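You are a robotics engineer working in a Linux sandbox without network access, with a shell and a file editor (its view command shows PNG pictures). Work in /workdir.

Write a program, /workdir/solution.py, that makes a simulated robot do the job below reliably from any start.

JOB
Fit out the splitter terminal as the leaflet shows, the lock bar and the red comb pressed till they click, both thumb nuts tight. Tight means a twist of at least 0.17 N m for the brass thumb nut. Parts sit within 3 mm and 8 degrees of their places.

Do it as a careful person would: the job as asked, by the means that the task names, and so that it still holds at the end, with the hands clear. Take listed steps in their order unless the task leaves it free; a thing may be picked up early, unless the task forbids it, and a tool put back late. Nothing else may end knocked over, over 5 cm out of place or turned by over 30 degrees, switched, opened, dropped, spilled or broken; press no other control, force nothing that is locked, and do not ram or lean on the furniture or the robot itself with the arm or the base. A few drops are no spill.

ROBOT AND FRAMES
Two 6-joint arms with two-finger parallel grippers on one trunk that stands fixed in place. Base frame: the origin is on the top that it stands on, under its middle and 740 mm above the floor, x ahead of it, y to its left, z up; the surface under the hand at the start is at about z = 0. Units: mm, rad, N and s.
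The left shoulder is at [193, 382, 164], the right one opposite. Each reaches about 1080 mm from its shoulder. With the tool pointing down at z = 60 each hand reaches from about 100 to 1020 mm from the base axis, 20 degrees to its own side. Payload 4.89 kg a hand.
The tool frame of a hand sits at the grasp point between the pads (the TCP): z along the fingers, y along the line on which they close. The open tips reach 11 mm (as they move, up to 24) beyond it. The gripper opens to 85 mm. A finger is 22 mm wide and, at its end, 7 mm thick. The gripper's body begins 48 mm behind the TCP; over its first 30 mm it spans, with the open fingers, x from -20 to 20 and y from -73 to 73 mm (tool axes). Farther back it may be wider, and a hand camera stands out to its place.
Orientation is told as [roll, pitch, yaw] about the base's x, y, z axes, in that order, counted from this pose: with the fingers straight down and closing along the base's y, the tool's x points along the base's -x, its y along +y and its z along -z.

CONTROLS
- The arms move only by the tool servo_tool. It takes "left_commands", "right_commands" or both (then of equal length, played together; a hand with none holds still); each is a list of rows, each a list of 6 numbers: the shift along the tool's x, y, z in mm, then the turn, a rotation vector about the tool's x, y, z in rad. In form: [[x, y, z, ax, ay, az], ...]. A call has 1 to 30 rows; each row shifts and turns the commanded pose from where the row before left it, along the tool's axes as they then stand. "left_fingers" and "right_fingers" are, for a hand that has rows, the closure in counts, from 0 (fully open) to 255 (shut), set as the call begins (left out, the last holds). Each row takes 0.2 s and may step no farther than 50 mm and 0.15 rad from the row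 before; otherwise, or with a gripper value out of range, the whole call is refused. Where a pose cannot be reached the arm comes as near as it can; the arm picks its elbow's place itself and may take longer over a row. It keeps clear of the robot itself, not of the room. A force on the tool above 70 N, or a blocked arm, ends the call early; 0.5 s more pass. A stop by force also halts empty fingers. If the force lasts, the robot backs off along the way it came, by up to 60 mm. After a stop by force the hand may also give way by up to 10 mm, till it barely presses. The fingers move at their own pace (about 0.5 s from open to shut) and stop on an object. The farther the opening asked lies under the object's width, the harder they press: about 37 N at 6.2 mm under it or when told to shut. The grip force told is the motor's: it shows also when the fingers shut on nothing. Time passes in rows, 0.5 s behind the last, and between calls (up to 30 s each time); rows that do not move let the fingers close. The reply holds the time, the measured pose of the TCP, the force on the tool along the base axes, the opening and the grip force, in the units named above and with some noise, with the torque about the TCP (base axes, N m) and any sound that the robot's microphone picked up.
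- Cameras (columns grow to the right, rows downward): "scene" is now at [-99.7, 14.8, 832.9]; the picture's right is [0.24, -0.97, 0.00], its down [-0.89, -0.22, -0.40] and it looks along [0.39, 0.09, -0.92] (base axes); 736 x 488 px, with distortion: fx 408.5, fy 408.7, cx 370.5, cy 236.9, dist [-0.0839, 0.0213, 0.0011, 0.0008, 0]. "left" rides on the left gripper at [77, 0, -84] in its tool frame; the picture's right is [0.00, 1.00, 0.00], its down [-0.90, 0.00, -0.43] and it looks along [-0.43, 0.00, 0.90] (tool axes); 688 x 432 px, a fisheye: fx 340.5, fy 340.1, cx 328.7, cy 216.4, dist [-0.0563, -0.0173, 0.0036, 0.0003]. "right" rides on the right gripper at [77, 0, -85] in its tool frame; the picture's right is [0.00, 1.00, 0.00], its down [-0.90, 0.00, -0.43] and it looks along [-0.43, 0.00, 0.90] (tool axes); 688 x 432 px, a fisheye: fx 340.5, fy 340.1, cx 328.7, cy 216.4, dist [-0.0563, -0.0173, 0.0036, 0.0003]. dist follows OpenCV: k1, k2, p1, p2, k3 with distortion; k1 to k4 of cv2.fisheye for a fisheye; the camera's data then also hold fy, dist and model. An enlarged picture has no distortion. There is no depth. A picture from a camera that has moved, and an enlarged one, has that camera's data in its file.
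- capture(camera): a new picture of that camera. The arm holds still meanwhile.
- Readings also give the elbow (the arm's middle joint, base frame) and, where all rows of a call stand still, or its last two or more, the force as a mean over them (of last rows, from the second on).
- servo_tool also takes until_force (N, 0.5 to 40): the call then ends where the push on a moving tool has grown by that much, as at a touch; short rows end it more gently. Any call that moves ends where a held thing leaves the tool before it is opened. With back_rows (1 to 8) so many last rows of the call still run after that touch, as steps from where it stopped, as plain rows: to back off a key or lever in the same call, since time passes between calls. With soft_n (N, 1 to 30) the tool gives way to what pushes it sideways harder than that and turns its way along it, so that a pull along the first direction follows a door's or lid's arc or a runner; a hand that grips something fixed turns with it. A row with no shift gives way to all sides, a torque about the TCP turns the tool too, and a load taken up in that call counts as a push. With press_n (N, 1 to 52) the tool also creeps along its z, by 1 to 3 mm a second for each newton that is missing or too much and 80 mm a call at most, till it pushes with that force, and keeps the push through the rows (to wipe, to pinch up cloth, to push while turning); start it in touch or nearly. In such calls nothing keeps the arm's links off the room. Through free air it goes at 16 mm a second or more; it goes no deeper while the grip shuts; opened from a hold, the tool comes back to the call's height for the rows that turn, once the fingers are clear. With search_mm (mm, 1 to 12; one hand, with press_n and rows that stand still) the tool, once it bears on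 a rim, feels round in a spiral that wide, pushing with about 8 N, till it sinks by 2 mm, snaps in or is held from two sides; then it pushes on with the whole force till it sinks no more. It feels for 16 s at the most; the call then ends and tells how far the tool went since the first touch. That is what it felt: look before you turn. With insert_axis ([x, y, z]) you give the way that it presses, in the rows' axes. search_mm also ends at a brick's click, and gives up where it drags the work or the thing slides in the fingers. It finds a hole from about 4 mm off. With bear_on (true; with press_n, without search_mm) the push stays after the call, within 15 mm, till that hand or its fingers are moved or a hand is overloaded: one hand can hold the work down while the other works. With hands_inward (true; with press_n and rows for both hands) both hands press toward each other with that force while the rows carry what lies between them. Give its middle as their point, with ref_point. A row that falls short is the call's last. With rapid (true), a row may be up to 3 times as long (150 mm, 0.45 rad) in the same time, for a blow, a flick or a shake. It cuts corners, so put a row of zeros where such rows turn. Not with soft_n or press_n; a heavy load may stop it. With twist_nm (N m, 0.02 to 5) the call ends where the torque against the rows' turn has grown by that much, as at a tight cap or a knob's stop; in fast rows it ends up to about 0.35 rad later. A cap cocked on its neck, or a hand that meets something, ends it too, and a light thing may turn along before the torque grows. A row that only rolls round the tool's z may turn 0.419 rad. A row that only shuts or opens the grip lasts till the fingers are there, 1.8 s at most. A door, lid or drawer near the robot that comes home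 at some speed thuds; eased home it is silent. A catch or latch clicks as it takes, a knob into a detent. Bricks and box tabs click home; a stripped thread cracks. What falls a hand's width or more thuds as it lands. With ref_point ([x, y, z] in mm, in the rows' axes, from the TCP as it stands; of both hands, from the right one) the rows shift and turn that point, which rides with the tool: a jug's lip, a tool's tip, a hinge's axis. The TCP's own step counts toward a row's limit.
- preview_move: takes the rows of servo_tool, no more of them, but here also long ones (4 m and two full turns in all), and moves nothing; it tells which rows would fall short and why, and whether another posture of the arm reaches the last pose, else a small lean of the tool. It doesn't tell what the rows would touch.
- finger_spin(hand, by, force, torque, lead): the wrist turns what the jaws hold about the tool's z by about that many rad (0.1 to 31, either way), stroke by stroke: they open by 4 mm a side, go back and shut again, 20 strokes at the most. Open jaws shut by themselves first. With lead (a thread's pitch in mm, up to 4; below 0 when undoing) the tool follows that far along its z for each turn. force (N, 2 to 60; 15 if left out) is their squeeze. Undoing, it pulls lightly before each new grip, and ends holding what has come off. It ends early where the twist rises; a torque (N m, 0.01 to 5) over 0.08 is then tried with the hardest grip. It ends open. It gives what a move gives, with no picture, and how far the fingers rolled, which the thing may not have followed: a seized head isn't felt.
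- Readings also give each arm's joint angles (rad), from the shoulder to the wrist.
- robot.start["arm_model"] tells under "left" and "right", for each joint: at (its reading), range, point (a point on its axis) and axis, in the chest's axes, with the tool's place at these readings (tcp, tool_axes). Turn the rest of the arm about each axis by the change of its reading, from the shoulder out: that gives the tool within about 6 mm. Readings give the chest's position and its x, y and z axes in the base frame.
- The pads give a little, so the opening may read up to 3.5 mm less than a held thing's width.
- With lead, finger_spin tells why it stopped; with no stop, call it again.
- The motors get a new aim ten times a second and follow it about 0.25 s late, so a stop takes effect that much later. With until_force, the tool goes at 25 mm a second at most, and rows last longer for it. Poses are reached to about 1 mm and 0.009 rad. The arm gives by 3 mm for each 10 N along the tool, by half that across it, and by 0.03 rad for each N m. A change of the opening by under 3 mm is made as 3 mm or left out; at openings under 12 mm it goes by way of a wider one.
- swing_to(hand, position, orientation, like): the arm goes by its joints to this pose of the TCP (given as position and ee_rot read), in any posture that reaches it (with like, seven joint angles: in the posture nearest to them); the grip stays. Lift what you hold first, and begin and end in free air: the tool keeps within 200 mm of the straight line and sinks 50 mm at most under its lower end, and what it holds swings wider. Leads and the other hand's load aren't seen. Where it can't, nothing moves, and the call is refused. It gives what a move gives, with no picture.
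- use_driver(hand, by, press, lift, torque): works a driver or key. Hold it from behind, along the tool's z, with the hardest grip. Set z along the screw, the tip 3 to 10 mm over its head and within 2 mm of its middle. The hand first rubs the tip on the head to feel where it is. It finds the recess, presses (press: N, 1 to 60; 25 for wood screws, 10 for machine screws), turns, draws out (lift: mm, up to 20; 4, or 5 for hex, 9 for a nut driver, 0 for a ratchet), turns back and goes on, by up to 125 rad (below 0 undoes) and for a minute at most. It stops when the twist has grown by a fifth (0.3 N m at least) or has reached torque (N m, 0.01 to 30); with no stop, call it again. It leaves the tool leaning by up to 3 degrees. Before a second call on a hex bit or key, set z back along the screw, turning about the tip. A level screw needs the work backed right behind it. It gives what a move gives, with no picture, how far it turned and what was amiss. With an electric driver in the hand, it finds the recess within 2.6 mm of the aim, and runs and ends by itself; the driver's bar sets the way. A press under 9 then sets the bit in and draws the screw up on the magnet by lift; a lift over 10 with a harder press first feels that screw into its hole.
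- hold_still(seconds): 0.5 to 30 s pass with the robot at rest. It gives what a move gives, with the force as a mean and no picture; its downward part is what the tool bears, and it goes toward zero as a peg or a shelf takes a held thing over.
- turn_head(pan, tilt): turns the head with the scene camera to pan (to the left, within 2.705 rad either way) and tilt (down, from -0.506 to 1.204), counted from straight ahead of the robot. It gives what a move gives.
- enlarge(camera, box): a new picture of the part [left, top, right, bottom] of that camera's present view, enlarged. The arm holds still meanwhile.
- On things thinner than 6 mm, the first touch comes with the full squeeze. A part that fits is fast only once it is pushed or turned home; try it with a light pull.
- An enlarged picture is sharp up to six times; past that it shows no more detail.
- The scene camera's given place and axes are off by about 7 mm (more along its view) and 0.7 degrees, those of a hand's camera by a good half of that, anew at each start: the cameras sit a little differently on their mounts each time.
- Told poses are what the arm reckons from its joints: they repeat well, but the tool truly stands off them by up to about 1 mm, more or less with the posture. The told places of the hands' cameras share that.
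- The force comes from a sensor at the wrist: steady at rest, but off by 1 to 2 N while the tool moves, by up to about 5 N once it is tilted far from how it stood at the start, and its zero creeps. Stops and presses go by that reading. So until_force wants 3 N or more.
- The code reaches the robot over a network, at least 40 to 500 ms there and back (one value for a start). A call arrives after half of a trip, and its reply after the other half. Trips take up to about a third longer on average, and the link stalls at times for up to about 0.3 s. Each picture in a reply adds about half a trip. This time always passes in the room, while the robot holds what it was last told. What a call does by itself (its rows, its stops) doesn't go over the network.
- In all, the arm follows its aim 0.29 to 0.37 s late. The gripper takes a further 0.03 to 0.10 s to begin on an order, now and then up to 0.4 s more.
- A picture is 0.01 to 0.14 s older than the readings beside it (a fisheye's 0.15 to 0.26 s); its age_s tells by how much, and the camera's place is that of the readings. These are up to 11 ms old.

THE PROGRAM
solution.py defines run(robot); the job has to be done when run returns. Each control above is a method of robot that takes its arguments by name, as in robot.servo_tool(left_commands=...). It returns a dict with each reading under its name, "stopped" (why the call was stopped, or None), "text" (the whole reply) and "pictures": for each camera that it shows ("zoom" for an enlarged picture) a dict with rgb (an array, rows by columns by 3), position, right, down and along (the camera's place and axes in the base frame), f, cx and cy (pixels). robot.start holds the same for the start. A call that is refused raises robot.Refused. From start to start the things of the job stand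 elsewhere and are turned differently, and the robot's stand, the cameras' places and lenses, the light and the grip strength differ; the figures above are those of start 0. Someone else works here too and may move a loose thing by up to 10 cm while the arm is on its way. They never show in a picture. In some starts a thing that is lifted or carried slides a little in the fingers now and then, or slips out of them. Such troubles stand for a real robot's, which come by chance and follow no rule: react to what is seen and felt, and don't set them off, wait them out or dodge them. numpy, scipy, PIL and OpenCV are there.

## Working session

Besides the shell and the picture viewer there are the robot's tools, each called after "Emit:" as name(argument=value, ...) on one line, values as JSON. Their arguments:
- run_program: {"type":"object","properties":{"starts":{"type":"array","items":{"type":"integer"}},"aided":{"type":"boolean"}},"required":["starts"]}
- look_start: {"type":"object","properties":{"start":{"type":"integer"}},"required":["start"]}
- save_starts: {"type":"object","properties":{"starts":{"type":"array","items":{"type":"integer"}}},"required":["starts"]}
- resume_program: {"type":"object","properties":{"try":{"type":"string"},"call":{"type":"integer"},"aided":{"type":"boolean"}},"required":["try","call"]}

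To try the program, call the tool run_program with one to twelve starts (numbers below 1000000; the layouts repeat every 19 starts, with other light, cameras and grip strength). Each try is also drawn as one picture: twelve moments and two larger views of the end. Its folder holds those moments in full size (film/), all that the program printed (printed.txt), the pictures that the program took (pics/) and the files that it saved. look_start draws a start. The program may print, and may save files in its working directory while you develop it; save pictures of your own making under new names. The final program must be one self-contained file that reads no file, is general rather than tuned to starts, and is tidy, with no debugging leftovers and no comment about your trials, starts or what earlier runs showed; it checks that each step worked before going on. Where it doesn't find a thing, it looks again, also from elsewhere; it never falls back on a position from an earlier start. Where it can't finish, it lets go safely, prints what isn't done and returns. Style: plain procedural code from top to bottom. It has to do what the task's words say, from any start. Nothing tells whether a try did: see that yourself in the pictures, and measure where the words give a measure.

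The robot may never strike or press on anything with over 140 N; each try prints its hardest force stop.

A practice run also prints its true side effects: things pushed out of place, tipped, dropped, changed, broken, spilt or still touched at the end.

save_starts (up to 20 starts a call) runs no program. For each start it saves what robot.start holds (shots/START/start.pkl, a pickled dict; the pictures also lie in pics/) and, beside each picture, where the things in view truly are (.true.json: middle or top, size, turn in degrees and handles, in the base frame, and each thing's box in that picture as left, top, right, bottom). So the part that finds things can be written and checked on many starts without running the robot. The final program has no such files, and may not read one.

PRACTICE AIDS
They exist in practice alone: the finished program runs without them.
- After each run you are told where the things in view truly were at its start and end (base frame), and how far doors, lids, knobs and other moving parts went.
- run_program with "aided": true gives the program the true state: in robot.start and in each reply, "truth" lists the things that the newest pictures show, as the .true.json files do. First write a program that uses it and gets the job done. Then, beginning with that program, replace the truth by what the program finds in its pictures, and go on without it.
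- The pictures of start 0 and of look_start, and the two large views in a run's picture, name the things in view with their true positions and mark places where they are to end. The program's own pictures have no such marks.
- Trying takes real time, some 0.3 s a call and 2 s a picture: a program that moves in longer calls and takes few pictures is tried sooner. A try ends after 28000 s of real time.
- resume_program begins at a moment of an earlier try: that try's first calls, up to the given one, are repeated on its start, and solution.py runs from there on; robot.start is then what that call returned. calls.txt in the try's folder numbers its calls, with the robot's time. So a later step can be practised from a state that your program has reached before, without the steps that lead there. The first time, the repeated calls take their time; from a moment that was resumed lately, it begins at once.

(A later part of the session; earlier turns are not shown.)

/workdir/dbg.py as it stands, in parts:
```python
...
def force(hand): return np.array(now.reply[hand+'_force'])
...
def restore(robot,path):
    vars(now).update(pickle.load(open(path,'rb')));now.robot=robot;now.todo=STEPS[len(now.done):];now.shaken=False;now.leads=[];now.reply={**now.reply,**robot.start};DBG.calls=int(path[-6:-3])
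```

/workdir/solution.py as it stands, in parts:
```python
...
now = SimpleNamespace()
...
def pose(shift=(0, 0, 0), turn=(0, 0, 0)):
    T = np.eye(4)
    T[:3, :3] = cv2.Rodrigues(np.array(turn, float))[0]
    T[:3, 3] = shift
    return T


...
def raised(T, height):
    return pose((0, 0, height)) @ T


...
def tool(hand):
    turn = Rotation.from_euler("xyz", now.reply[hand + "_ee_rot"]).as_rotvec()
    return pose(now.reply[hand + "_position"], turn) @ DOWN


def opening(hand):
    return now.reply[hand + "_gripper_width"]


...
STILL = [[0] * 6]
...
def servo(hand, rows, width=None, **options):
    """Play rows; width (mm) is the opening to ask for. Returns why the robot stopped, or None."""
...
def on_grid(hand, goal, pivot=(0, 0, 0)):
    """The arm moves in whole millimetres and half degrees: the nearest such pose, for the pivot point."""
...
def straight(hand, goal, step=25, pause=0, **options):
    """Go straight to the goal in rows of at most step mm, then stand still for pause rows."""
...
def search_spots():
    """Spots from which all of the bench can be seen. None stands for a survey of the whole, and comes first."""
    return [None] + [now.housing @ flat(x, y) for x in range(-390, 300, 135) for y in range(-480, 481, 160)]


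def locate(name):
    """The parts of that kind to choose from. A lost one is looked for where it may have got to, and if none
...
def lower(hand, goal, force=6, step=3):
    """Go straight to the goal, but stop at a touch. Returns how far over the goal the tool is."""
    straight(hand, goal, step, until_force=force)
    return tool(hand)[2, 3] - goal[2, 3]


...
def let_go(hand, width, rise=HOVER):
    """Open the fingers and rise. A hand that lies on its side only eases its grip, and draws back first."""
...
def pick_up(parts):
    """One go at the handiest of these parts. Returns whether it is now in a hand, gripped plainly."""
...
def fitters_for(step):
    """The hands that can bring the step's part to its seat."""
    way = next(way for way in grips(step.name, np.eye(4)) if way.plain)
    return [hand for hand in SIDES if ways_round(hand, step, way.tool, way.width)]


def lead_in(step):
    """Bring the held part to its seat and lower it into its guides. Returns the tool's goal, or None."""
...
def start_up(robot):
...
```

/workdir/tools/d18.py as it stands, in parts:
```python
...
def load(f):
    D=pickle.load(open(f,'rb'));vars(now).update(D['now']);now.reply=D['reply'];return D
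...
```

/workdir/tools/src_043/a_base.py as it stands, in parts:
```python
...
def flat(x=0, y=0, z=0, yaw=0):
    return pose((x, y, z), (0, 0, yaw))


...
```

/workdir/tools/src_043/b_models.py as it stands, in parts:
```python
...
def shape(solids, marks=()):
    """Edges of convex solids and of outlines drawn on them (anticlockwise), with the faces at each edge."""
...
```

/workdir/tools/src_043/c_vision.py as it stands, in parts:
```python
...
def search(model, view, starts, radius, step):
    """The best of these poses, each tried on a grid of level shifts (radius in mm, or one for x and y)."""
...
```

View /workdir/v/a.png

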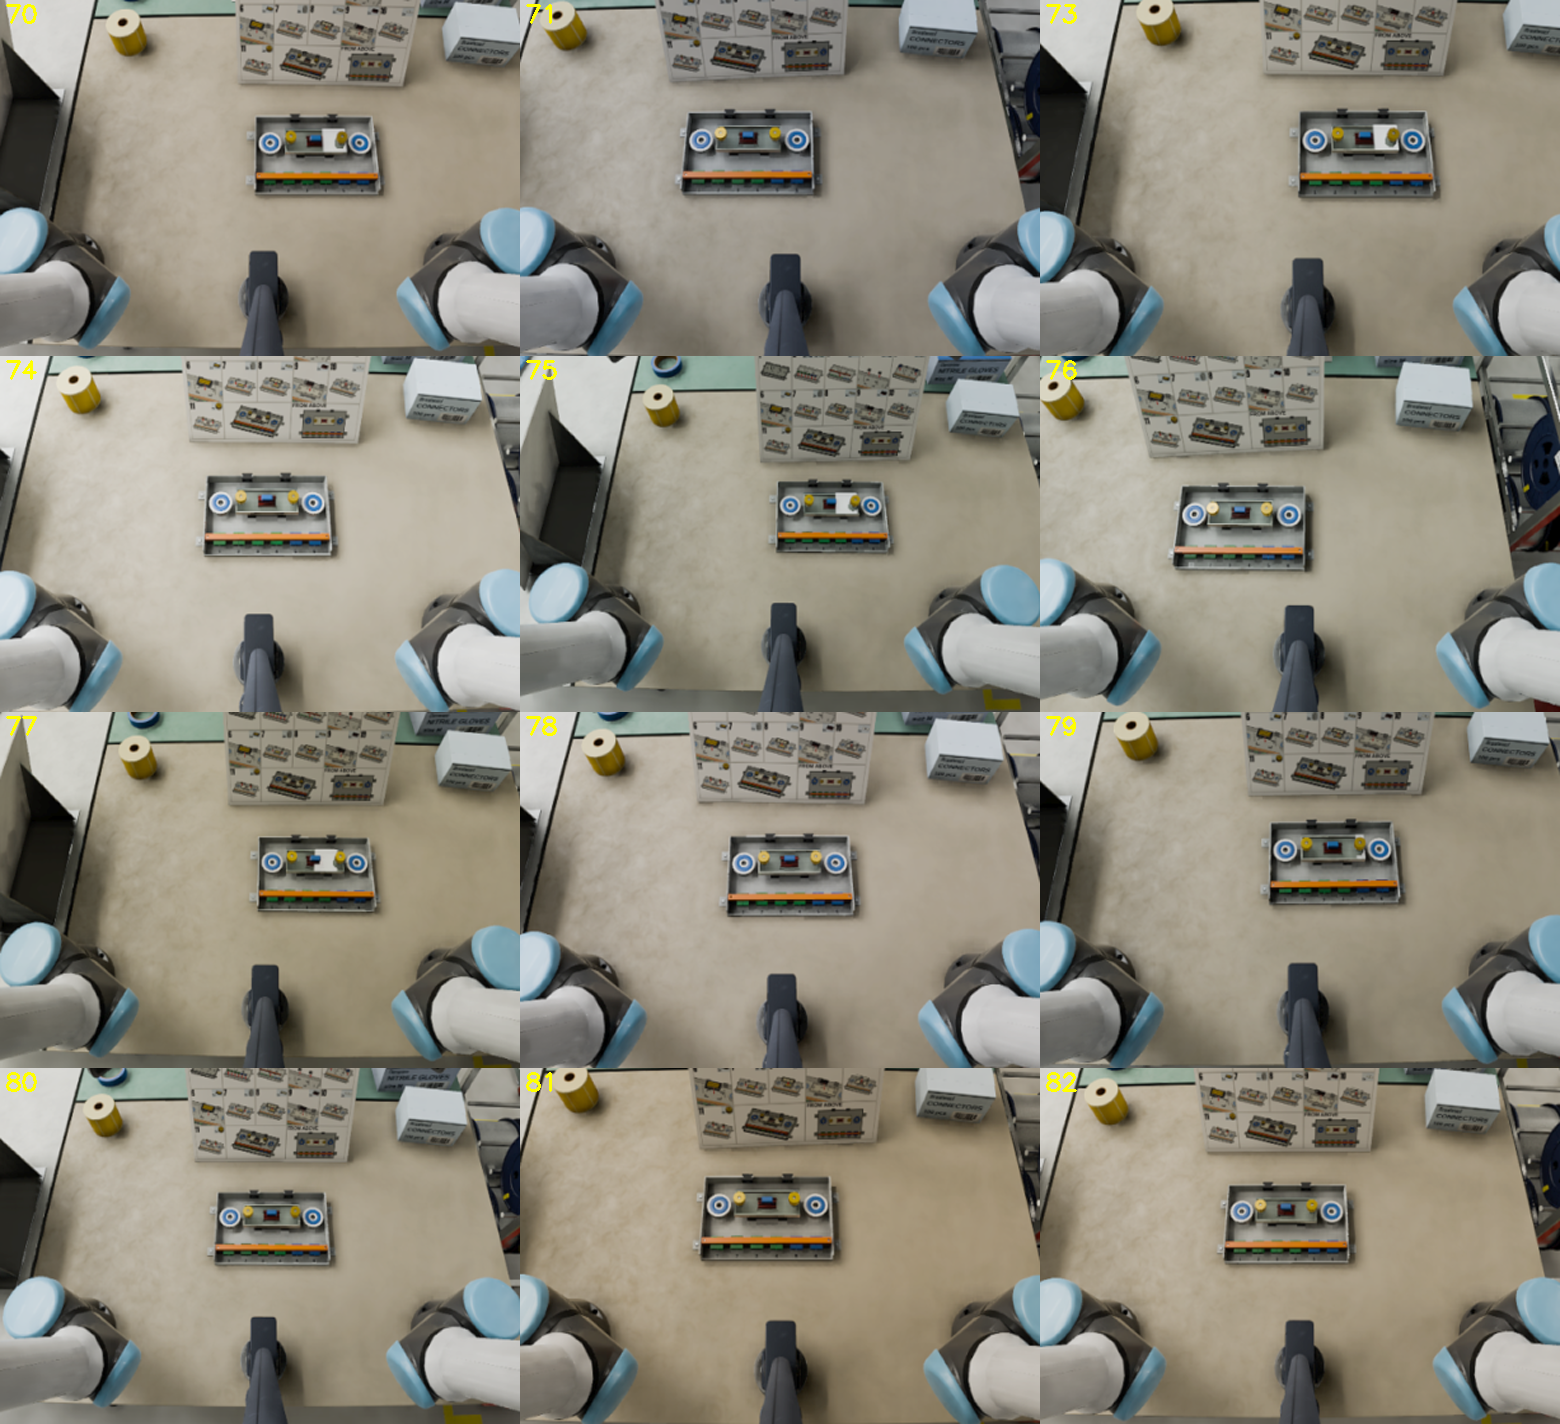

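View /workdir/v/b.png

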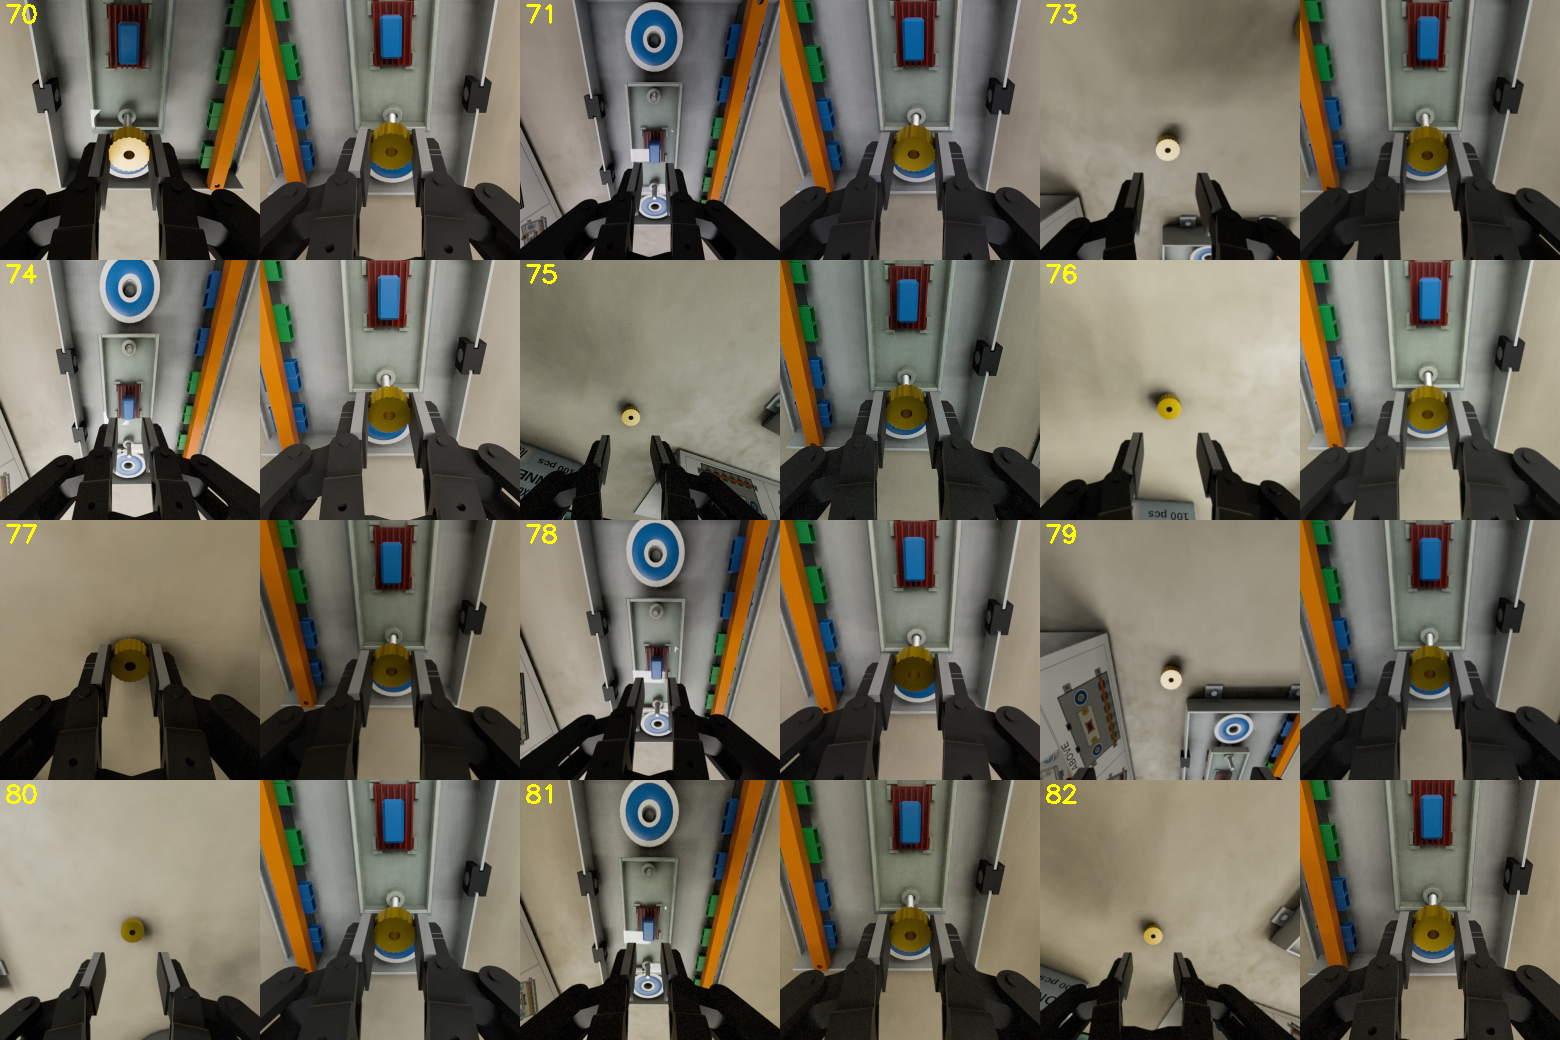

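```bash
cd /workdir; for s in 72 110 91 69; do echo == $s; grep "spin\|insert thumb\|insert cover\|insert cassette" runs/043_start$s/log.txt | cut -c1-230; done; awk '/finger_spin/{p=1} p' runs/043_start110/texts.txt | grep -A22 "finger_spin" | grep -v "^left\|elbow\|joint\|chest\|head pan" | sed -n 12,42p | cut -c1-300
```

```text
== 72
327 648 insert cassette miss [-0.43 0.64 4.01] short -0.27 [2. 0.6 2. ] stopped in row 20 (right hand)
396 813 insert cover miss [-0.03 0.18 0.8 ] short -0.08 [-0.3 0.6 8.7] None
413 843 insert thumb nut miss [0.03 -0.22 0.77] short 6.42 [0.4 0.5 1.4] stopped in row 10 (right hand)
414 908 spin [0.2 -0.2 -2.5] None 19.20 7
415 970 spin [-0.3 -0.2 -5.3] None 15.71 6
416 1004 spin [-0.1 -0.1 -6.4] the twist at the wrist rose to the torque asked for 3.16 4
417 1015 spin [0. -0.1 -6.5] the twist at the wrist rose to the torque asked for 0.00 2
434 1047 insert thumb nut miss [-0.22 -0.66 -1.85] short 16.77 [0.3 0. 0.6] stopped in row 6 (right hand)
438 1053 insert thumb nut miss [-0.5 -0.29 -2.01] short 6.11 [0.6 0.1 1.7] stopped in row 11 (right hand)
439 1115 spin [-0.2 -0.9 -3.4] None 16.23 6
440 1179 spin [0. -0.9 -6.1] None 15.71 6
441 1215 spin [-0.3 -0.9 -7.1] the twist at the wrist rose to the torque asked for 5.29 4
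442 1227 spin [-0.2 -0.8 -7.1] the twist at the wrist rose to the torque asked for 0.00 2
== 110
328 671 insert cassette miss [0.18 -0.47 0.53] short -0.16 [-2.9 -2.4 9. ] None
395 830 insert cover miss [0.08 0.15 -0.04] short 0.94 [0.9 -1.7 0.5] stopped in row 14 (right hand)
412 861 insert thumb nut miss [0.66 0.26 0.14] short 6.44 [0.6 -1.9 0.3] stopped in row 11 (right hand)
413 924 spin [-0.1 -0.5 -2.2] None 19.20 7
414 982 spin [0.4 -1.1 -4.7] the twist at the wrist rose to the torque asked for 11.61 6
415 994 spin [0.6 -1.1 -4.7] the twist at the wrist rose to the torque asked for 0.00 2
432 1030 insert thumb nut miss [0.02 -0.16 2.13] short 6.35 [0.7 -1.9 0.4] stopped in row 10 (right hand)
433 1090 spin [-0.1 0.3 -2.9] None 16.23 6
434 1158 spin [-0.3 0.2 -5.9] the twist at the wrist rose to the torque asked for 14.75 7
435 1170 spin [-0.2 0.2 -5.9] the twist at the wrist rose to the torque asked for 0.00 2
== 91
529 1170 insert cassette miss [0.11 0.47 2.38] short 0.10 [0.5 -0.6 5.5] None
595 1298 insert cover miss [-0.23 0.19 -3.28] short -0.07 [0.1 -0.6 -0.4] stopped in row 14 (right hand)
612 1324 insert thumb nut miss [-0.18 0.59 -4.17] short 6.50 [-0.5 -0.4 -0.7] stopped in row 9 (right hand)
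613 1387 spin [-0.1 0.3 -2.5] None 19.20 7
614 1446 spin [0. 0.2 -5.9] None 15.71 6
615 1478 spin [0.1 0.6 -6.3] the twist at the wrist rose to the torque asked for 3.16 4
616 1490 spin [0.2 0.6 -6.4] the twist at the wrist rose to the torque asked for 0.02 2
633 1521 insert thumb nut miss [0.13 -0.7 -2.62] short 6.58 [0.5 -1.3 -0.1] stopped in row 10 (right hand)
634 1579 spin [0. 0. -2.2] None 16.23 6
635 1639 spin [-0.7 0. -4.8] None 15.71 6
636 1673 spin [0.6 -0.3 -6.5] the twist at the wrist rose to the torque asked for 5.36 4
637 1684 spin [0.7 -0.4 -6.5] the twist at the wrist rose to the torque asked for 0.02 2
== 69
405 853 insert cassette miss [0.04 -0.22 -0.86] short -0.05 [0.3 4.1 9. ] None
448 934 insert cover miss [0.21 0.23 -3.63] short 0.11 [1.1 0.4 1.4] stopped in row 14 (right hand)
465 962 insert thumb nut miss [-0.09 0.17 0.7 ] short 6.28 [0.5 0.1 0.1] stopped in row 10 (right hand)
466 1026 spin [-0.2 0.1 -4.7] None 19.37 7
467 1088 spin [0.2 1.3 -7.4] None 15.71 6
468 1112 spin [-0.1 0.3 -8. ] the twist at the wrist rose to the torque asked for 2.23 3
469 1125 spin [0. 0.2 -8.2] the twist at the wrist rose to the torque asked for 0.00 2
485 1153 insert thumb nut miss [0.2 -0.25 -1.62] short 6.14 [0.9 -0.4 1.4] stopped in row 10 (right hand)
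486 1216 spin [0.2 0. -3.4] None 16.41 6
487 1278 spin [0.3 0.1 -7.1] None 15.71 6
488 1313 spin [0.2 0.2 -8.3] the twist at the wrist rose to the torque asked for 5.31 4
489 1326 spin [0.1 0.2 -8.4] the twist at the wrist rose to the torque asked for 0.00 2
time_s: 981.7
right_position: [335.2, -12.1, 69.0]
right_ee_rot: [0.002, -0.016, -0.281]
right_force: [0.2, -1.4, -0.5]
right_mean force: [0.17, -1.36, -0.41]
right_moment: [0.22, 0.04, 0.0]
right_gripper_width: 37.4
right_grip_force: 0.0
--
#415 finger_spin {'hand': 'right', 'by': 31, 'force': 15, 'torque': 0.25, 'lead': 1.0}
time_s: 993.6
right_position: [335.4, -12.1, 69.0]
right_ee_rot: [0.002, -0.017, -0.316]
right_force: [0.2, -1.4, -0.7]
right_mean force: [0.02, -1.25, -0.5]
right_moment: [0.17, 0.03, 0.0]
right_gripper_width: 35.9
right_grip_force: 0.1
--
#433 finger_spin {'hand': 'right', 'by': 31, 'force': 15, 'torque': 0.25, 'lead': 1.0}
time_s: 1090.1
right_position: [334.9, -127.8, 70.8]
right_ee_rot: [0.007, 0.007, -2.089]
right_force: [-0.5, -1.3, 0.1]
right_mean force: [-0.5, -1.26, 0.05]
right_moment: [0.17, -0.05, 0.0]
right_gripper_width: 37.4
right_grip_force: 0.0
--
#434 finger_spin {'hand': 'right', 'by': 31, 'force': 15, 'torque': 0.25, 'lead': 1.0}
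time_s: 1158.0
```

```bash
cd /workdir; python - <<'E'
import glob,re
rows=[]
for f in sorted(glob.glob('runs/02[2-9]*/log.txt')+glob.glob('runs/0[34]*/log.txt')):
    cov=cas=None;nuts=[];seated=None;last=None;hands=[];sp=[];comb=None
    for l in open(f):
        w=l.split()
        if w[2]=='insert':
            s=float(l.split('short')[1].split()[0]);last=w[3]
            if w[3]=='cover': cov=s
            if w[3]=='cassette': cas=s
            if w[3]=='spacer' and s<2.5: sp.append(s)
            if w[3]=='thumb' and s<10: nuts.append([s,0])
        if w[2]=='seated' and last=='cover': seated=re.search(r'\[(.*)\]',l)[1]
        if w[2]=='spin' and nuts: nuts[-1][1]+=float(w[-2])
    if len(nuts)==2 and cov is not None: rows.append((nuts[0][1],f[5:16],sp,cas,cov,[(a,round(b,1)) for a,b in nuts],seated))
for r in sorted(rows): print(*r[1:])
E
```

```text
039_start57 [-0.24, -0.47] 11.96 0.35 [(6.59, 30.5), (5.71, 36.5)] 1.2 -0.24 -0.35 0.22 -1.83 3.14
042_start63 [-0.15, -0.36] -0.27 0.82 [(6.75, 30.7), (6.66, 30.9)] 0.06 0.16 -0.25 0.75 2.2 -4.59
026_start23 [-0.33, -0.35] -0.25 2.39 [(6.12, 30.8), (9.38, 30.9)] 0.22 -0.84 0.41 -1.12 0.68 -0.67
038_start45 [-0.06, -0.31] 12.31 0.73 [(6.26, 30.8), (5.28, 30.9)] -0.01 -1.01 -0.49 -0.74 -0.75 1.33
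043_start11 [0.03, -0.68] -0.16 0.94 [(6.44, 30.8), (6.35, 31.0)] -0.77 0.92 -0.01 -1.41 -1.62 2.68
042_start58 [-0.09, -0.24] -0.13 0.75 [(6.95, 31.0), (6.14, 31.2)] -0.4 0.22 0.78 0.79 -1.96 1.02
026_start28 [-0.24, -0.41] 0.45 1.71 [(6.26, 31.0), (5.81, 36.9)] 1.57 -0.2 -0.39 -0.05 2.08 -0.46
038_start39 [-0.23, -0.17] 0.01 0.85 [(6.39, 36.8), (6.31, 30.7)] -0.38 0.32 0.79 -2.05 2.73 -0.52
038_start44 [0.0, -0.15] -0.1 0.38 [(6.22, 37.0), (6.73, 31.0)] 0.25 -1.04 0.04 -1.05 -0.53 1.39
038_start42 [-0.21, -0.16] 0.04 1.02 [(6.66, 37.1), (6.61, 30.5)] -0.31 -0.96 0.12 0.11 -3.69 2.35
022_start21 [0.06, 0.35] 0.09 0.48 [(6.44, 37.2), (6.52, 37.3)] -0.98 -1.12 0.1 -0.88 0.63 0.29
030_start36 [-0.55] -0.64 -0.78 [(6.83, 37.2), (6.59, 37.3)] 0.95 -0.24 -0.3 -0.85 -0.15 3.24
042_start66 [-0.07, -0.38] -0.27 0.17 [(6.6, 37.3), (6.34, 37.4)] 0.91 -0.99 -0.91 -2.02 3.93 0.52
039_start50 [0.13, -0.04] 0.05 -0.27 [(6.69, 37.3), (6.37, 37.4)] 0.32 0.06 -0.52 0.09 1.39 -2.47
042_start67 [-0.2, -0.48] 0.06 -0.24 [(6.26, 37.3), (6.09, 37.4)] -0.46 -0.07 0.01 0.8 -1.24 -0.89
043_start69 [-0.26, -0.47] -0.05 0.11 [(6.28, 37.3), (6.14, 37.4)] 0.84 -0.17 1.1 -0.37 -2.66 0.63
040_start48 [] -0.22 0.11 [(6.5, 37.3), (6.32, 37.4)] 0.48 0.09 0.37 0.69 -0.89 -1.88
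041_start48 [] None 0.07 [(6.69, 37.3), (6.26, 37.4)] -0.6 -0.97 -0.37 -0.51 0.15 -0.61
042_start59 [-0.43] 12.07 0.4 [(6.75, 38.0), (6.26, 37.3)] -1.03 0.06 0.34 1.23 -1.63 -1.65
042_start64 [-0.16, -0.32] 7.57 -0.14 [(6.57, 38.1), (6.15, 37.2)] -0.5 -0.23 0.15 1.48 -1.77 -4.17
043_start72 [-0.63, -0.17] -0.27 -0.08 [(6.42, 38.1), (6.11, 37.2)] -0.58 -0.95 -0.91 -0.12 -2.47 -0.22
039_start49 [0.05, -0.13] -0.3 0.47 [(6.35, 38.1), (6.2, 37.4)] 0.52 -0.11 -0.58 2.31 1.97 4.42
038_start41 [0.2, -0.35] -0.04 -0.04 [(6.74, 38.1), (6.56, 37.3)] -0.9 -0.31 -0.44 2.73 -1.59 -5.14
042_start61 [-0.54, -0.65] 0.05 0.12 [(6.33, 38.1), (6.55, 37.3)] 0.67 -0.08 -0.52 1.69 -1.98 -4.13
043_start91 [-0.34, -0.36] 0.1 -0.07 [(6.5, 38.1), (6.58, 37.3)] -0.74 -0.12 0.46 2.31 -2.38 -3.57
042_start68 [-0.45, -0.3] -0.15 -0.09 [(6.41, 38.1), (5.38, 37.3)] 0.55 0.39 -0.31 1.73 1.08 0.11
038_start47 [-0.46, 0.48] 0.49 -0.05 [(6.28, 38.2), (7.61, 37.3)] -0.34 -0.73 -0.37 -2.49 -2.85 2.39
039_start54 [-0.27, -0.13] -0.79 0.02 [(6.67, 38.2), (6.09, 37.4)] 0.46 0.27 -0.21 0.58 0.94 -0.48
039_start56 [-0.06, -0.36] -0.78 0.22 [(6.68, 38.2), (6.52, 37.4)] 0.49 -0.18 -0.28 1.61 1.59 -1.12
027_start33 [-0.43, -1.17] 11.74 -0.01 [(6.56, 38.3), (6.33, 37.1)] -0.76 -0.63 -0.61 -1.35 -2.02 1.29
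039_start52 [-0.62, 0.24] -0.09 -0.09 [(6.15, 38.3), (5.97, 37.1)] 0.75 0.27 -0.31 1.53 -0.33 -1.56
027_start32 [-0.17, -0.43] -0.3 -0.14 [(6.44, 38.3), (6.25, 37.4)] -0.33 0.15 0.36 0.46 -2.45 -2.12
038_start43 [-0.5, -0.02] -0.06 -0.22 [(6.05, 38.3), (5.95, 37.1)] -0.75 0.04 0.02 2.1 -1.69 -2.91
042_start62 [-0.1, -0.5] 0.26 0.06 [(6.4, 38.3), (5.92, 37.2)] 0.98 -0.61 -0.45 -1.97 -2.79 -0.69
039_start51 [-0.44, -0.27] 4.29 0.39 [(6.28, 38.4), (6.72, 37.4)] -0.14 0.08 0.32 1.82 -2.11 -3.68
039_start55 [0.22, -0.05] -0.09 -0.02 [(6.59, 38.4), (6.36, 37.2)] -0.64 -0.58 -0.53 -0.37 -1.47 1.59
042_start65 [-1.07, -1.16] -0.37 -0.11 [(6.16, 38.6), (6.13, 37.2)] 0.16 0.5 0.25 1.64 0.74 -0.55
038_start40 [-1.06, -0.69] 11.92 0.3 [(6.43, 39.4), (6.06, 37.2)] -0.66 0.31 -0.3 1.51 -0.92 -0.76
038_start46 [-0.42, -0.36] 0.3 0.05 [(9.89, 43.0), (6.51, 37.3)] 0.72 0.09 -0.23 0.99 -1.68 -1.3 
042_start60 [-0.06, -0.23] -1.25 0.0 [(6.24, 43.6), (6.71, 37.2)] 0.29 0.06 0.45 1.4 -2.61 -0.07
```

```bash
cd /workdir; for s in 110 72; do echo == $s; awk '$1>=376 && $1<=416' runs/043_start$s/log.txt | cut -c1-170; ls runs/043_start$s | grep 'd\(39\|4\).*jpg' | tr '\n' ' '; done; head -c 700 $(ls shots/*/pics/*scene.true.json | head -1)
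```

```text
== 110
376 801 press -0.19 [-2.8 -4. 16.1] True
381 806 seat [-0.56 -0.2 0.06 0.06 0.19 -0.29]
381 806 seated [1.09 0.15 -0.37 -0.17 -0.01 0.99] 0.92
381 806 CHECKPOINT 252
384 810 look cover 0.45 0.49
388 818 take cover right True short 1.40 width 11.80 35.80 [-0.1 -1.1 -0.3]
389 818 grip [-0.13 0.23 0.15 -0. -0.21 0.27] 0.68
393 824 load [0.1 0.04 0.07 0.06 0.16 -1.03] 0.68 [0.1, 0.1, 0.2, 0.68] [0.0, 0.9, -1.0, 0.72] [0.5, 0.1, 0.2, 0.77] [0.3, 0.7, -2.2, 0.79]
393 824 seat [-0.69 -0.15 0.18 0.29 0.27 -0.27]
395 830 insert cover miss [0.08 0.15 -0.04] short 0.94 [0.9 -1.7 0.5] stopped in row 14 (right hand)
398 833 seat [-0.67 -0.22 0.12 0.11 0.51 -0.2 ]
398 833 seated [-0.77 0.92 -0.01 -1.41 -1.62 2.68] 0.63
398 833 CHECKPOINT 252
401 840 look thumb nut 0.72 0.72
405 848 take thumb nut right True short 0.57 width 24.80 35.10 [-0.2 -1.7 -0.6]
406 848 grip [0.67 0.42 0. 0.04 0.03 0. ] 0.82
410 856 load [0.07 0.01 0.05 0.01 0.02 0. ] 0.84 [0.1, 0.0, 0.0, 0.84] [-0.0, 0.3, -0.2, 0.84] [0.1, 0.1, -0.0, 0.85] [-0.5, 0.9, -5.3, 0.89]
410 856 seat [-0.22 -0.05 0.08 0.52 0.36 -0.67]
412 861 insert thumb nut miss [0.66 0.26 0.14] short 6.44 [0.6 -1.9 0.3] stopped in row 11 (right hand)
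413 924 spin [-0.1 -0.5 -2.2] None 19.20 7
414 982 spin [0.4 -1.1 -4.7] the twist at the wrist rose to the torque asked for 11.61 6
415 994 spin [0.6 -1.1 -4.7] the twist at the wrist rose to the torque asked for 0.00 2
d393_load.jpg d398_seated.jpg d401_look.jpg d406_grip.jpg d410_load.jpg d420_look.jpg d425_grip.jpg d430_load.jpg == 72
376 783 press 0.85 [-3.2 -4.9 33.2] False
377 785 TEXT ['heard: snap']
377 785 STOP ['stopped in row 4 (right hand): the force on the tool passed its limit at 87 N (the readings are from after the stop); the commanded pose is now the measure
377 785 press 0.35 [1.3 0.5 0.6] True
382 790 seat [-0.54 -0.31 0.04 -0.18 -0.15 0. ]
382 790 seated [1.19 -0.07 -0.28 0.54 0.83 0.75] 0.88
382 790 CHECKPOINT 248
385 794 look cover 0.74 0.75
389 802 take cover right True short 1.19 width 12.00 30.40 [0.9 0.2 0.8]
390 802 grip [0.27 0.58 0.04 -0.01 -0.16 0.35] 0.67
394 808 load [0.05 -0. 0.07 -0.06 -0.18 -0.1 ] 0.75 [0.1, 0.1, -0.2, 0.75] [-0.0, 0.8, 0.2, 0.73] [0.0, 0.1, -0.2, 0.75] [-0.0, 0.8, 0.7, 0.73]
394 808 seat [-0.13 -0.06 0.03 -0.37 0.25 0.51]
396 813 insert cover miss [-0.03 0.18 0.8 ] short -0.08 [-0.3 0.6 8.7] None
399 816 seat [-0.07 -0.23 0.59 -0.07 0.44 0.61]
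399 816 seated [-0.58 -0.95 -0.91 -0.12 -2.47 -0.22] 0.67
399 816 CHECKPOINT 248
402 823 look thumb nut 0.92 0.94
406 831 take thumb nut right True short 0.43 width 24.90 30.60 [1. 0.3 1.1]
407 831 grip [0.59 0.26 -0.02 -0.06 -0.02 -0. ] 0.80
411 839 load [-0.03 0.02 0. 0.02 -0.07 -0. ] 0.86 [-0.0, 0.0, -0.1, 0.86] [-0.0, 0.0, -0.2, 0.88] [-0.0, 0.0, -0.1, 0.88] [-0.1, 0.1, -3.5, 0.88]
411 839 seat [-0.45 -0.37 0.08 0.3 0.78 0.27]
413 843 insert thumb nut miss [0.03 -0.22 0.77] short 6.42 [0.4 0.5 1.4] stopped in row 10 (right hand)
414 908 spin [0.2 -0.2 -2.5] None 19.20 7
415 970 spin [-0.3 -0.2 -5.3] None 15.71 6
416 1004 spin [-0.1 -0.1 -6.4] the twist at the wrist rose to the torque asked for 3.16 4
d390_grip.jpg d394_load.jpg d399_seated.jpg d402_look.jpg d407_grip.jpg d411_load.jpg d422_look.jpg d427_grip.jpg d432_load.jpg d436_load.jpg {"time_s": 0.0, "things": [{"name": "black splitter block", "centre": [367.0, 321.0, 7.0], "size": [80.0, 46.0, 14.0], "yaw": 76.0, "tilt": 0, "foot_top_z": [0.0, 14.0], "box": [274, 156, 313, 185]}, {"name": "green duplex adapter", "centre": [204.0, 509.0, 5.0], "size": [35.0, 27.0, 9.0], "yaw": 152.0, "tilt": 0, "foot_top_z": [0.0, 9.0]}, {"name": "green duplex adapter", "centre": [169.0, 364.0, 5.0], "size": [35.0, 27.0, 9.0], "yaw": 51.0, "tilt": 0, "foot_top_z": [0.0, 9.0], "box": [239, 232, 256, 249]}, {"name": "green duplex adapter", "centre": [121.0, 235.0, 5.0], "size": [35.0, 27.0, 9.0], "yaw": 17.0, "tilt": 0, "foot_top_z": [0.0, 9.0], "box": [289, 265, 303, 282]}, {"name": "green
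```

```bash
cd /workdir; python - <<'E'
import glob,pickle,cv2,numpy as np
rows=[]
for s in (110,72):
    fs=sorted(glob.glob(f'runs/043_start{s}/d*_load.pkl'));fs=[f for f in fs if int(f.split('/d')[1][:3])>400]
    r=[]
    for f in (fs[0],fs[-1]):
        im=pickle.load(open(f,'rb'))['rgb'][...,::-1];h,w=im.shape[:2];print(f,im.shape)
        r.append(cv2.resize((255*(im[:int(h*.6),int(w*.2):int(w*.8)]/255.)**.7).astype(np.uint8),(750,750),interpolation=cv2.INTER_CUBIC))
    rows.append(np.hstack(r))
cv2.imwrite('v/a.png',np.vstack(rows))
E
```

```text
runs/043_start110/d410_load.pkl (688, 688, 3)
runs/043_start110/d430_load.pkl (688, 688, 3)
runs/043_start72/d411_load.pkl (688, 688, 3)
runs/043_start72/d436_load.pkl (688, 688, 3)
```

View /workdir/v/a.png

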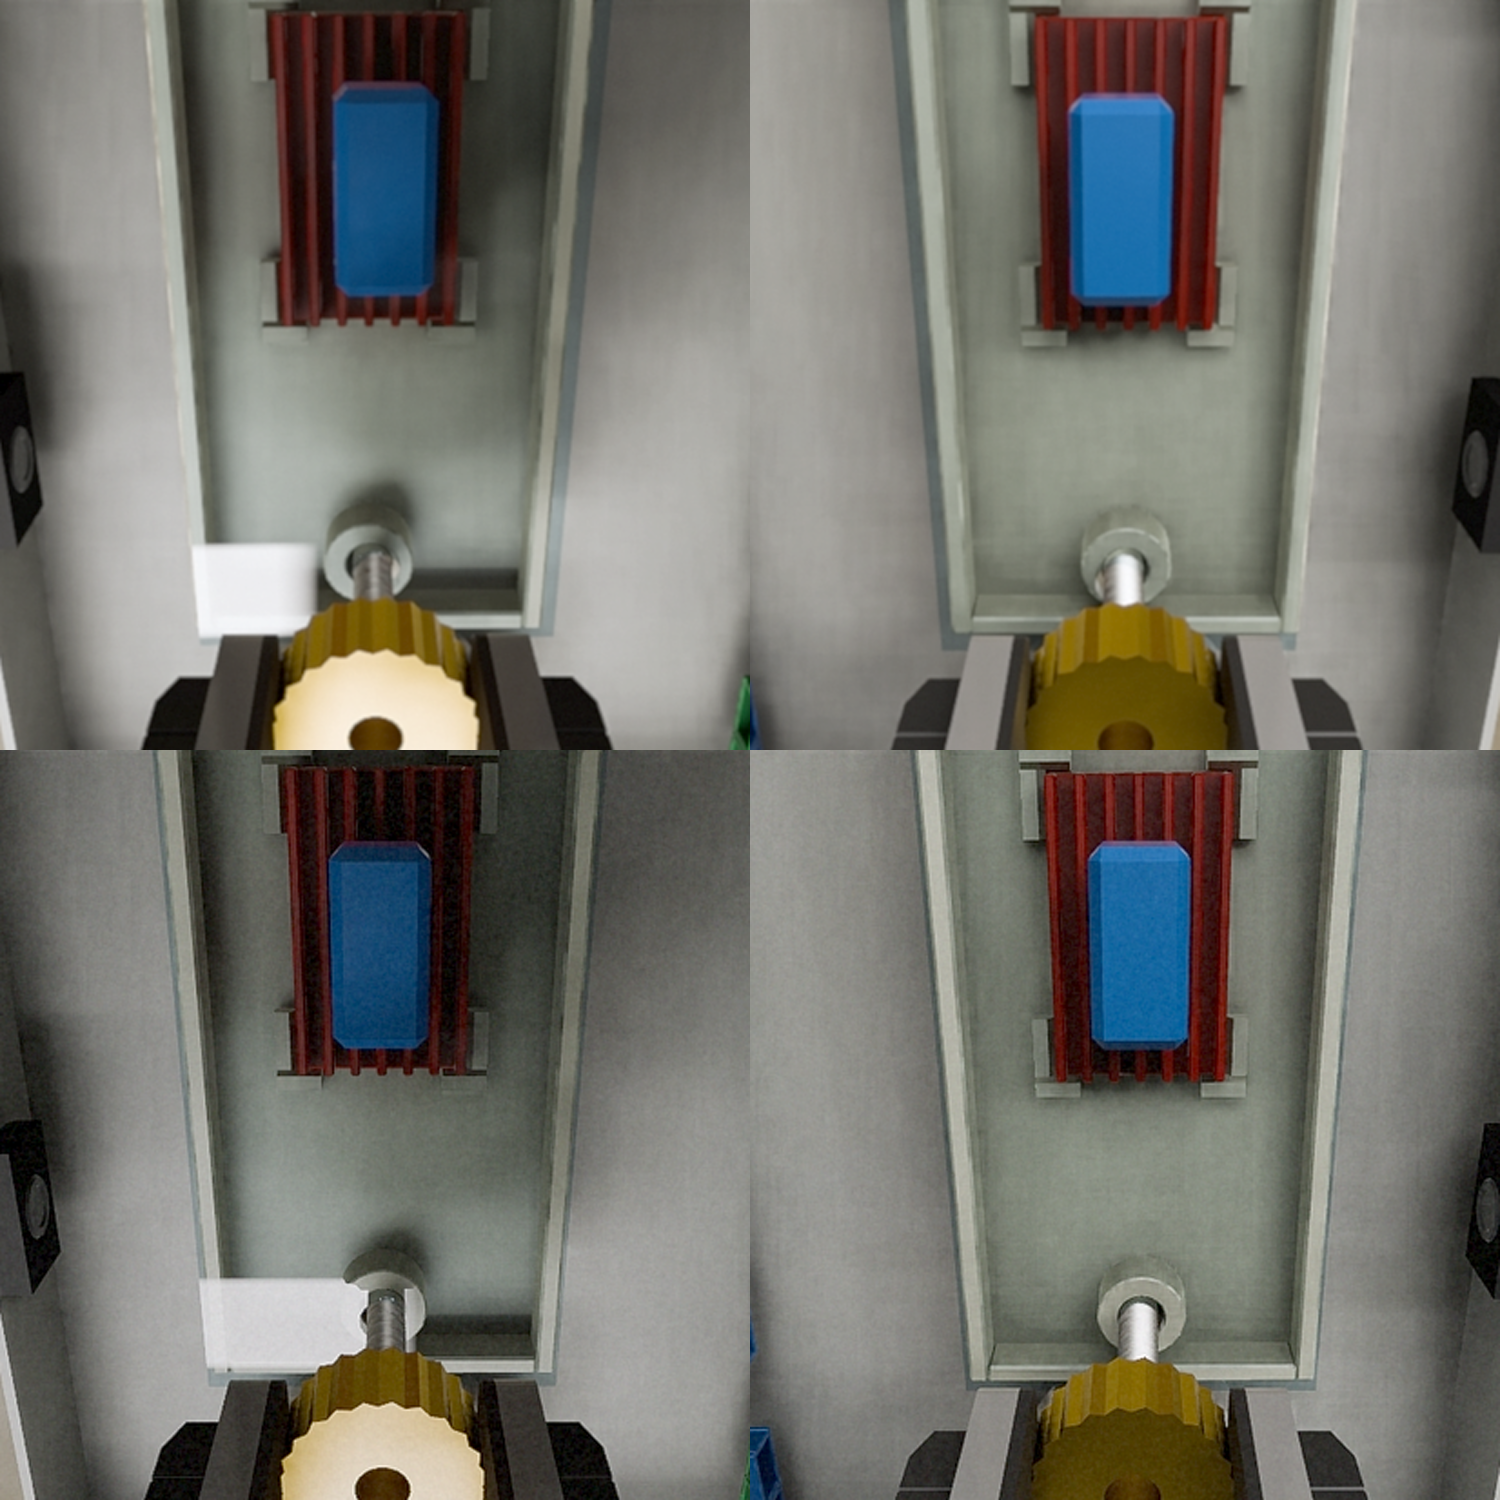

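```bash
cd /workdir; cp solution.py tools/final_044.py; cat > exp.py <<'E'
def run(robot):
    start_up(robot) if 'pictures' in robot.start and len(robot.start['pictures'])==3 else None
    restore(robot,'/workdir/runs/043_start110/cp381.pk')
    step=now.todo[0];now.heard, now.slack, now.failed = False, 0, []
    now.unsearched, now.fitters = search_spots(), fitters_for(step)
    while not pick_up(locate(step.name)): pass
    hand=now.held.hand;goal=lead_in(step);base=tool(hand)
    def where(): return (tool(hand)-goal)[:3,3]
    print('first',where(),force(hand))
    def rows(points): return [[*d,0,0,0,0] for d in np.diff(points,axis=0).tolist()]
    star=rows([(0,0),(2,0),(-2,0),(0,0),(0,2),(0,-2),(0,0),(2,2),(-2,-2),(0,0),(2,-2),(-2,2),(0,0),(0,0)])
    raster=rows([(0,0),(-2,-1),(0,-1),(2,-1),(2,0),(0,0),(-2,0),(-2,1),(0,1),(2,1),(0,0),(0,0)])
    methods={'press':lambda:servo(hand,STILL*3,press_n=12),'search':lambda:servo(hand,STILL*3,press_n=12,search_mm=2),
             'star':lambda:servo(hand,star,press_n=8),'raster':lambda:servo(hand,raster,press_n=8)}
    for dx,dy in itertools.product((0,1,-1),(0,1,-1)):
        for name,m in methods.items():
            straight(hand,raised(tool(hand),4),pause=1)
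            T=pose((dx,dy,4))@base
            straight(hand,on_grid(hand,T),pause=2);up=where()
            lower(hand,raised(tool(hand),-9),10,2);a=where();t=now.reply['time_s']
            if a[2]<.5: print(dx,dy,'down at once',up[:2],a);break
            s=m();print(dx,dy,name,up[:2],a,'->',where(),force(hand),'%.0fs'%(now.reply['time_s']-t),str(s)[:110],opening(hand))
    let_go(hand,20)
E
./mk
```

```text
(no output)
```

Emit:
resume_program(try="043_start110", call=381)

```text
start 110: the program ran to its end; ended at 899 s after 55 calls; force stops 0; side effects: none; picture: runs/045_start110/film.png
truly, at the start (base frame, mm): black splitter block middle [150.0, 162.0, 7.0], turned 117.0 degrees; green duplex adapter middle [254.0, 270.0, 5.0], turned 89.0 degrees; green duplex adapter middle [154.0, 56.0, 5.0], turned -151.0 degrees; green duplex adapter middle [488.0, 305.0, 5.0], turned 162.0 degrees; green duplex adapter middle [278.0, 168.0, 5.0], turned -73.0 degrees; blue duplex adapter middle [354.0, 136.0, 5.0], turned -4.0 degrees; blue duplex adapter middle [370.0, 190.0, 5.0], turned 119.0 degrees; routing drum middle [484.0, 197.0, 10.0], turned -170.0 degrees; cable grommet middle [296.0, 357.0, 8.0], turned -41.0 degrees; tray spacer middle [139.0, -93.0, 9.0], turned 48.0 degrees; routing drum middle [389.0, 368.0, 10.0], turned -127.0 degrees; cable grommet middle [404.0, 115.0, 8.0], turned 2.0 degrees; tray spacer middle [417.0, -490.0, 9.0], turned -75.0 degrees; cream splice cassette middle [229.0, -360.0, 6.0], turned 75.0 degrees; clear cassette cover middle [356.0, -344.0, 8.0], turned -88.0 degrees; orange lock bar middle [454.0, -35.0, 5.0], turned -90.0 degrees
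truly, at the end (base frame, mm): black splitter block middle [335.0, -70.0, 11.0], turned 90.0 degrees; green duplex adapter middle [252.0, -91.0, 19.0], turned -90.0 degrees; green duplex adapter middle [252.0, -7.0, 19.0], turned 90.0 degrees; green duplex adapter middle [252.0, -49.0, 19.0], turned -90.0 degrees; green duplex adapter middle [252.0, 35.0, 19.0], turned -90.0 degrees; blue duplex adapter middle [252.0, -133.0, 19.0], turned 90.0 degrees; blue duplex adapter middle [252.0, -175.0, 19.0], turned -90.0 degrees; routing drum middle [336.0, -175.0, 14.0], turned 166.0 degrees; cable grommet middle [399.0, -115.0, 22.0], turned 90.0 degrees; routing drum middle [335.0, 34.0, 14.0], turned -37.0 degrees; cable grommet middle [399.0, -25.0, 22.0], turned 90.0 degrees; tray spacer middle [335.0, -128.0, 13.0], turned 157.0 degrees; cream splice cassette middle [336.0, -70.0, 27.0], turned 90.0 degrees; clear cassette cover middle [335.0, -70.0, 40.0], turned -90.0 degrees; orange lock bar middle [252.0, -70.0, 29.0], turned -90.0 degrees; brass thumb nut middle [158.0, -142.0, 9.0], turned -36.0 degrees
first [ 0.62  0.24 -0.08] [-0.2 -0.6  5.4]
0 0 down at once [0.62 0.44] [ 0.72  0.34 -0.18]
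0 1 press [0.52 0.94] [0.52 0.94 0.92] -> [0.62 0.94 0.82] [-3.1 -3.8 13.4] 2s None 11.8
0 1 search [0.42 0.94] [0.52 1.14 0.72] -> [ 1.22 -0.36 -0.38] [-0.5 -0.6  1.3] 9s stopped in row 3 (right hand): it sank and bears again, or is held from two sides; the commanded pose is now t 11.8
0 1 star [0.42 1.14] [0.42 1.14 0.82] -> [0.52 0.74 0.12] [-1.9 -7.8  8.5] 3s None 11.8
0 1 down at once [0.62 1.04] [0.72 1.24 0.22]
0 -1 down at once [ 0.62 -0.16] [ 1.02 -0.06 -0.68]
1 0 down at once [ 1.02 -0.06] [ 0.82 -0.16  0.22]
1 1 down at once [1.12 0.44] [1.32 0.64 0.22]
1 -1 down at once [ 0.92 -0.16] [ 0.92 -0.16  0.22]
-1 0 down at once [ 0.72 -0.26] [ 1.02 -0.06  0.22]
-1 1 down at once [1.02 1.24] [0.72 1.04 0.22]
-1 -1 down at once [0.72 0.14] [ 0.52  0.24 -0.68]
```

```bash
cd /workdir; cat > exp.py <<'E'
def run(robot):
    restore(robot,'/workdir/runs/043_start110/cp381.pk')
    step=now.todo[0];now.heard, now.slack, now.failed = False, 0, []
    now.unsearched, now.fitters = search_spots(), fitters_for(step)
    while not pick_up(locate(step.name)): pass
    hand=now.held.hand;goal=lead_in(step);base=tool(hand)
    def where(): return (tool(hand)-goal)[:3,3].round(1)
    def pressed(): servo(hand,STILL*3,press_n=12);return '%.2f'%where()[2]
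    for dx,dy,a in [(0,0,0),(2,0,0),(-2,0,0),(0,2,0),(0,-2,0),(2,2,0),(-2,2,0),(2,-2,0),(-2,-2,0),(0,0,.018),(0,0,-.018),(1,0,.009),(1,0,-.009),(-1,0,.009),(-1,0,-.009),(1,1,.018),(-1,1,-.018),(0,0,0)]:
        straight(hand,raised(tool(hand),4),pause=1)
        straight(hand,on_grid(hand,pose((dx,dy,4))@base@flat(yaw=a)),pause=2)
        lower(hand,raised(tool(hand),-9),10,2);w=where();p0=pressed();t=now.reply['time_s']
        s=servo(hand,STILL*3,press_n=12,search_mm=2);t=now.reply['time_s']-t;w1=where()
        print(dx,dy,a,w,p0,'->',w1,pressed(),'%.0fs'%t,str(s)[31:75])
    let_go(hand,20)
E
./mk
```

```text
(no output)
```

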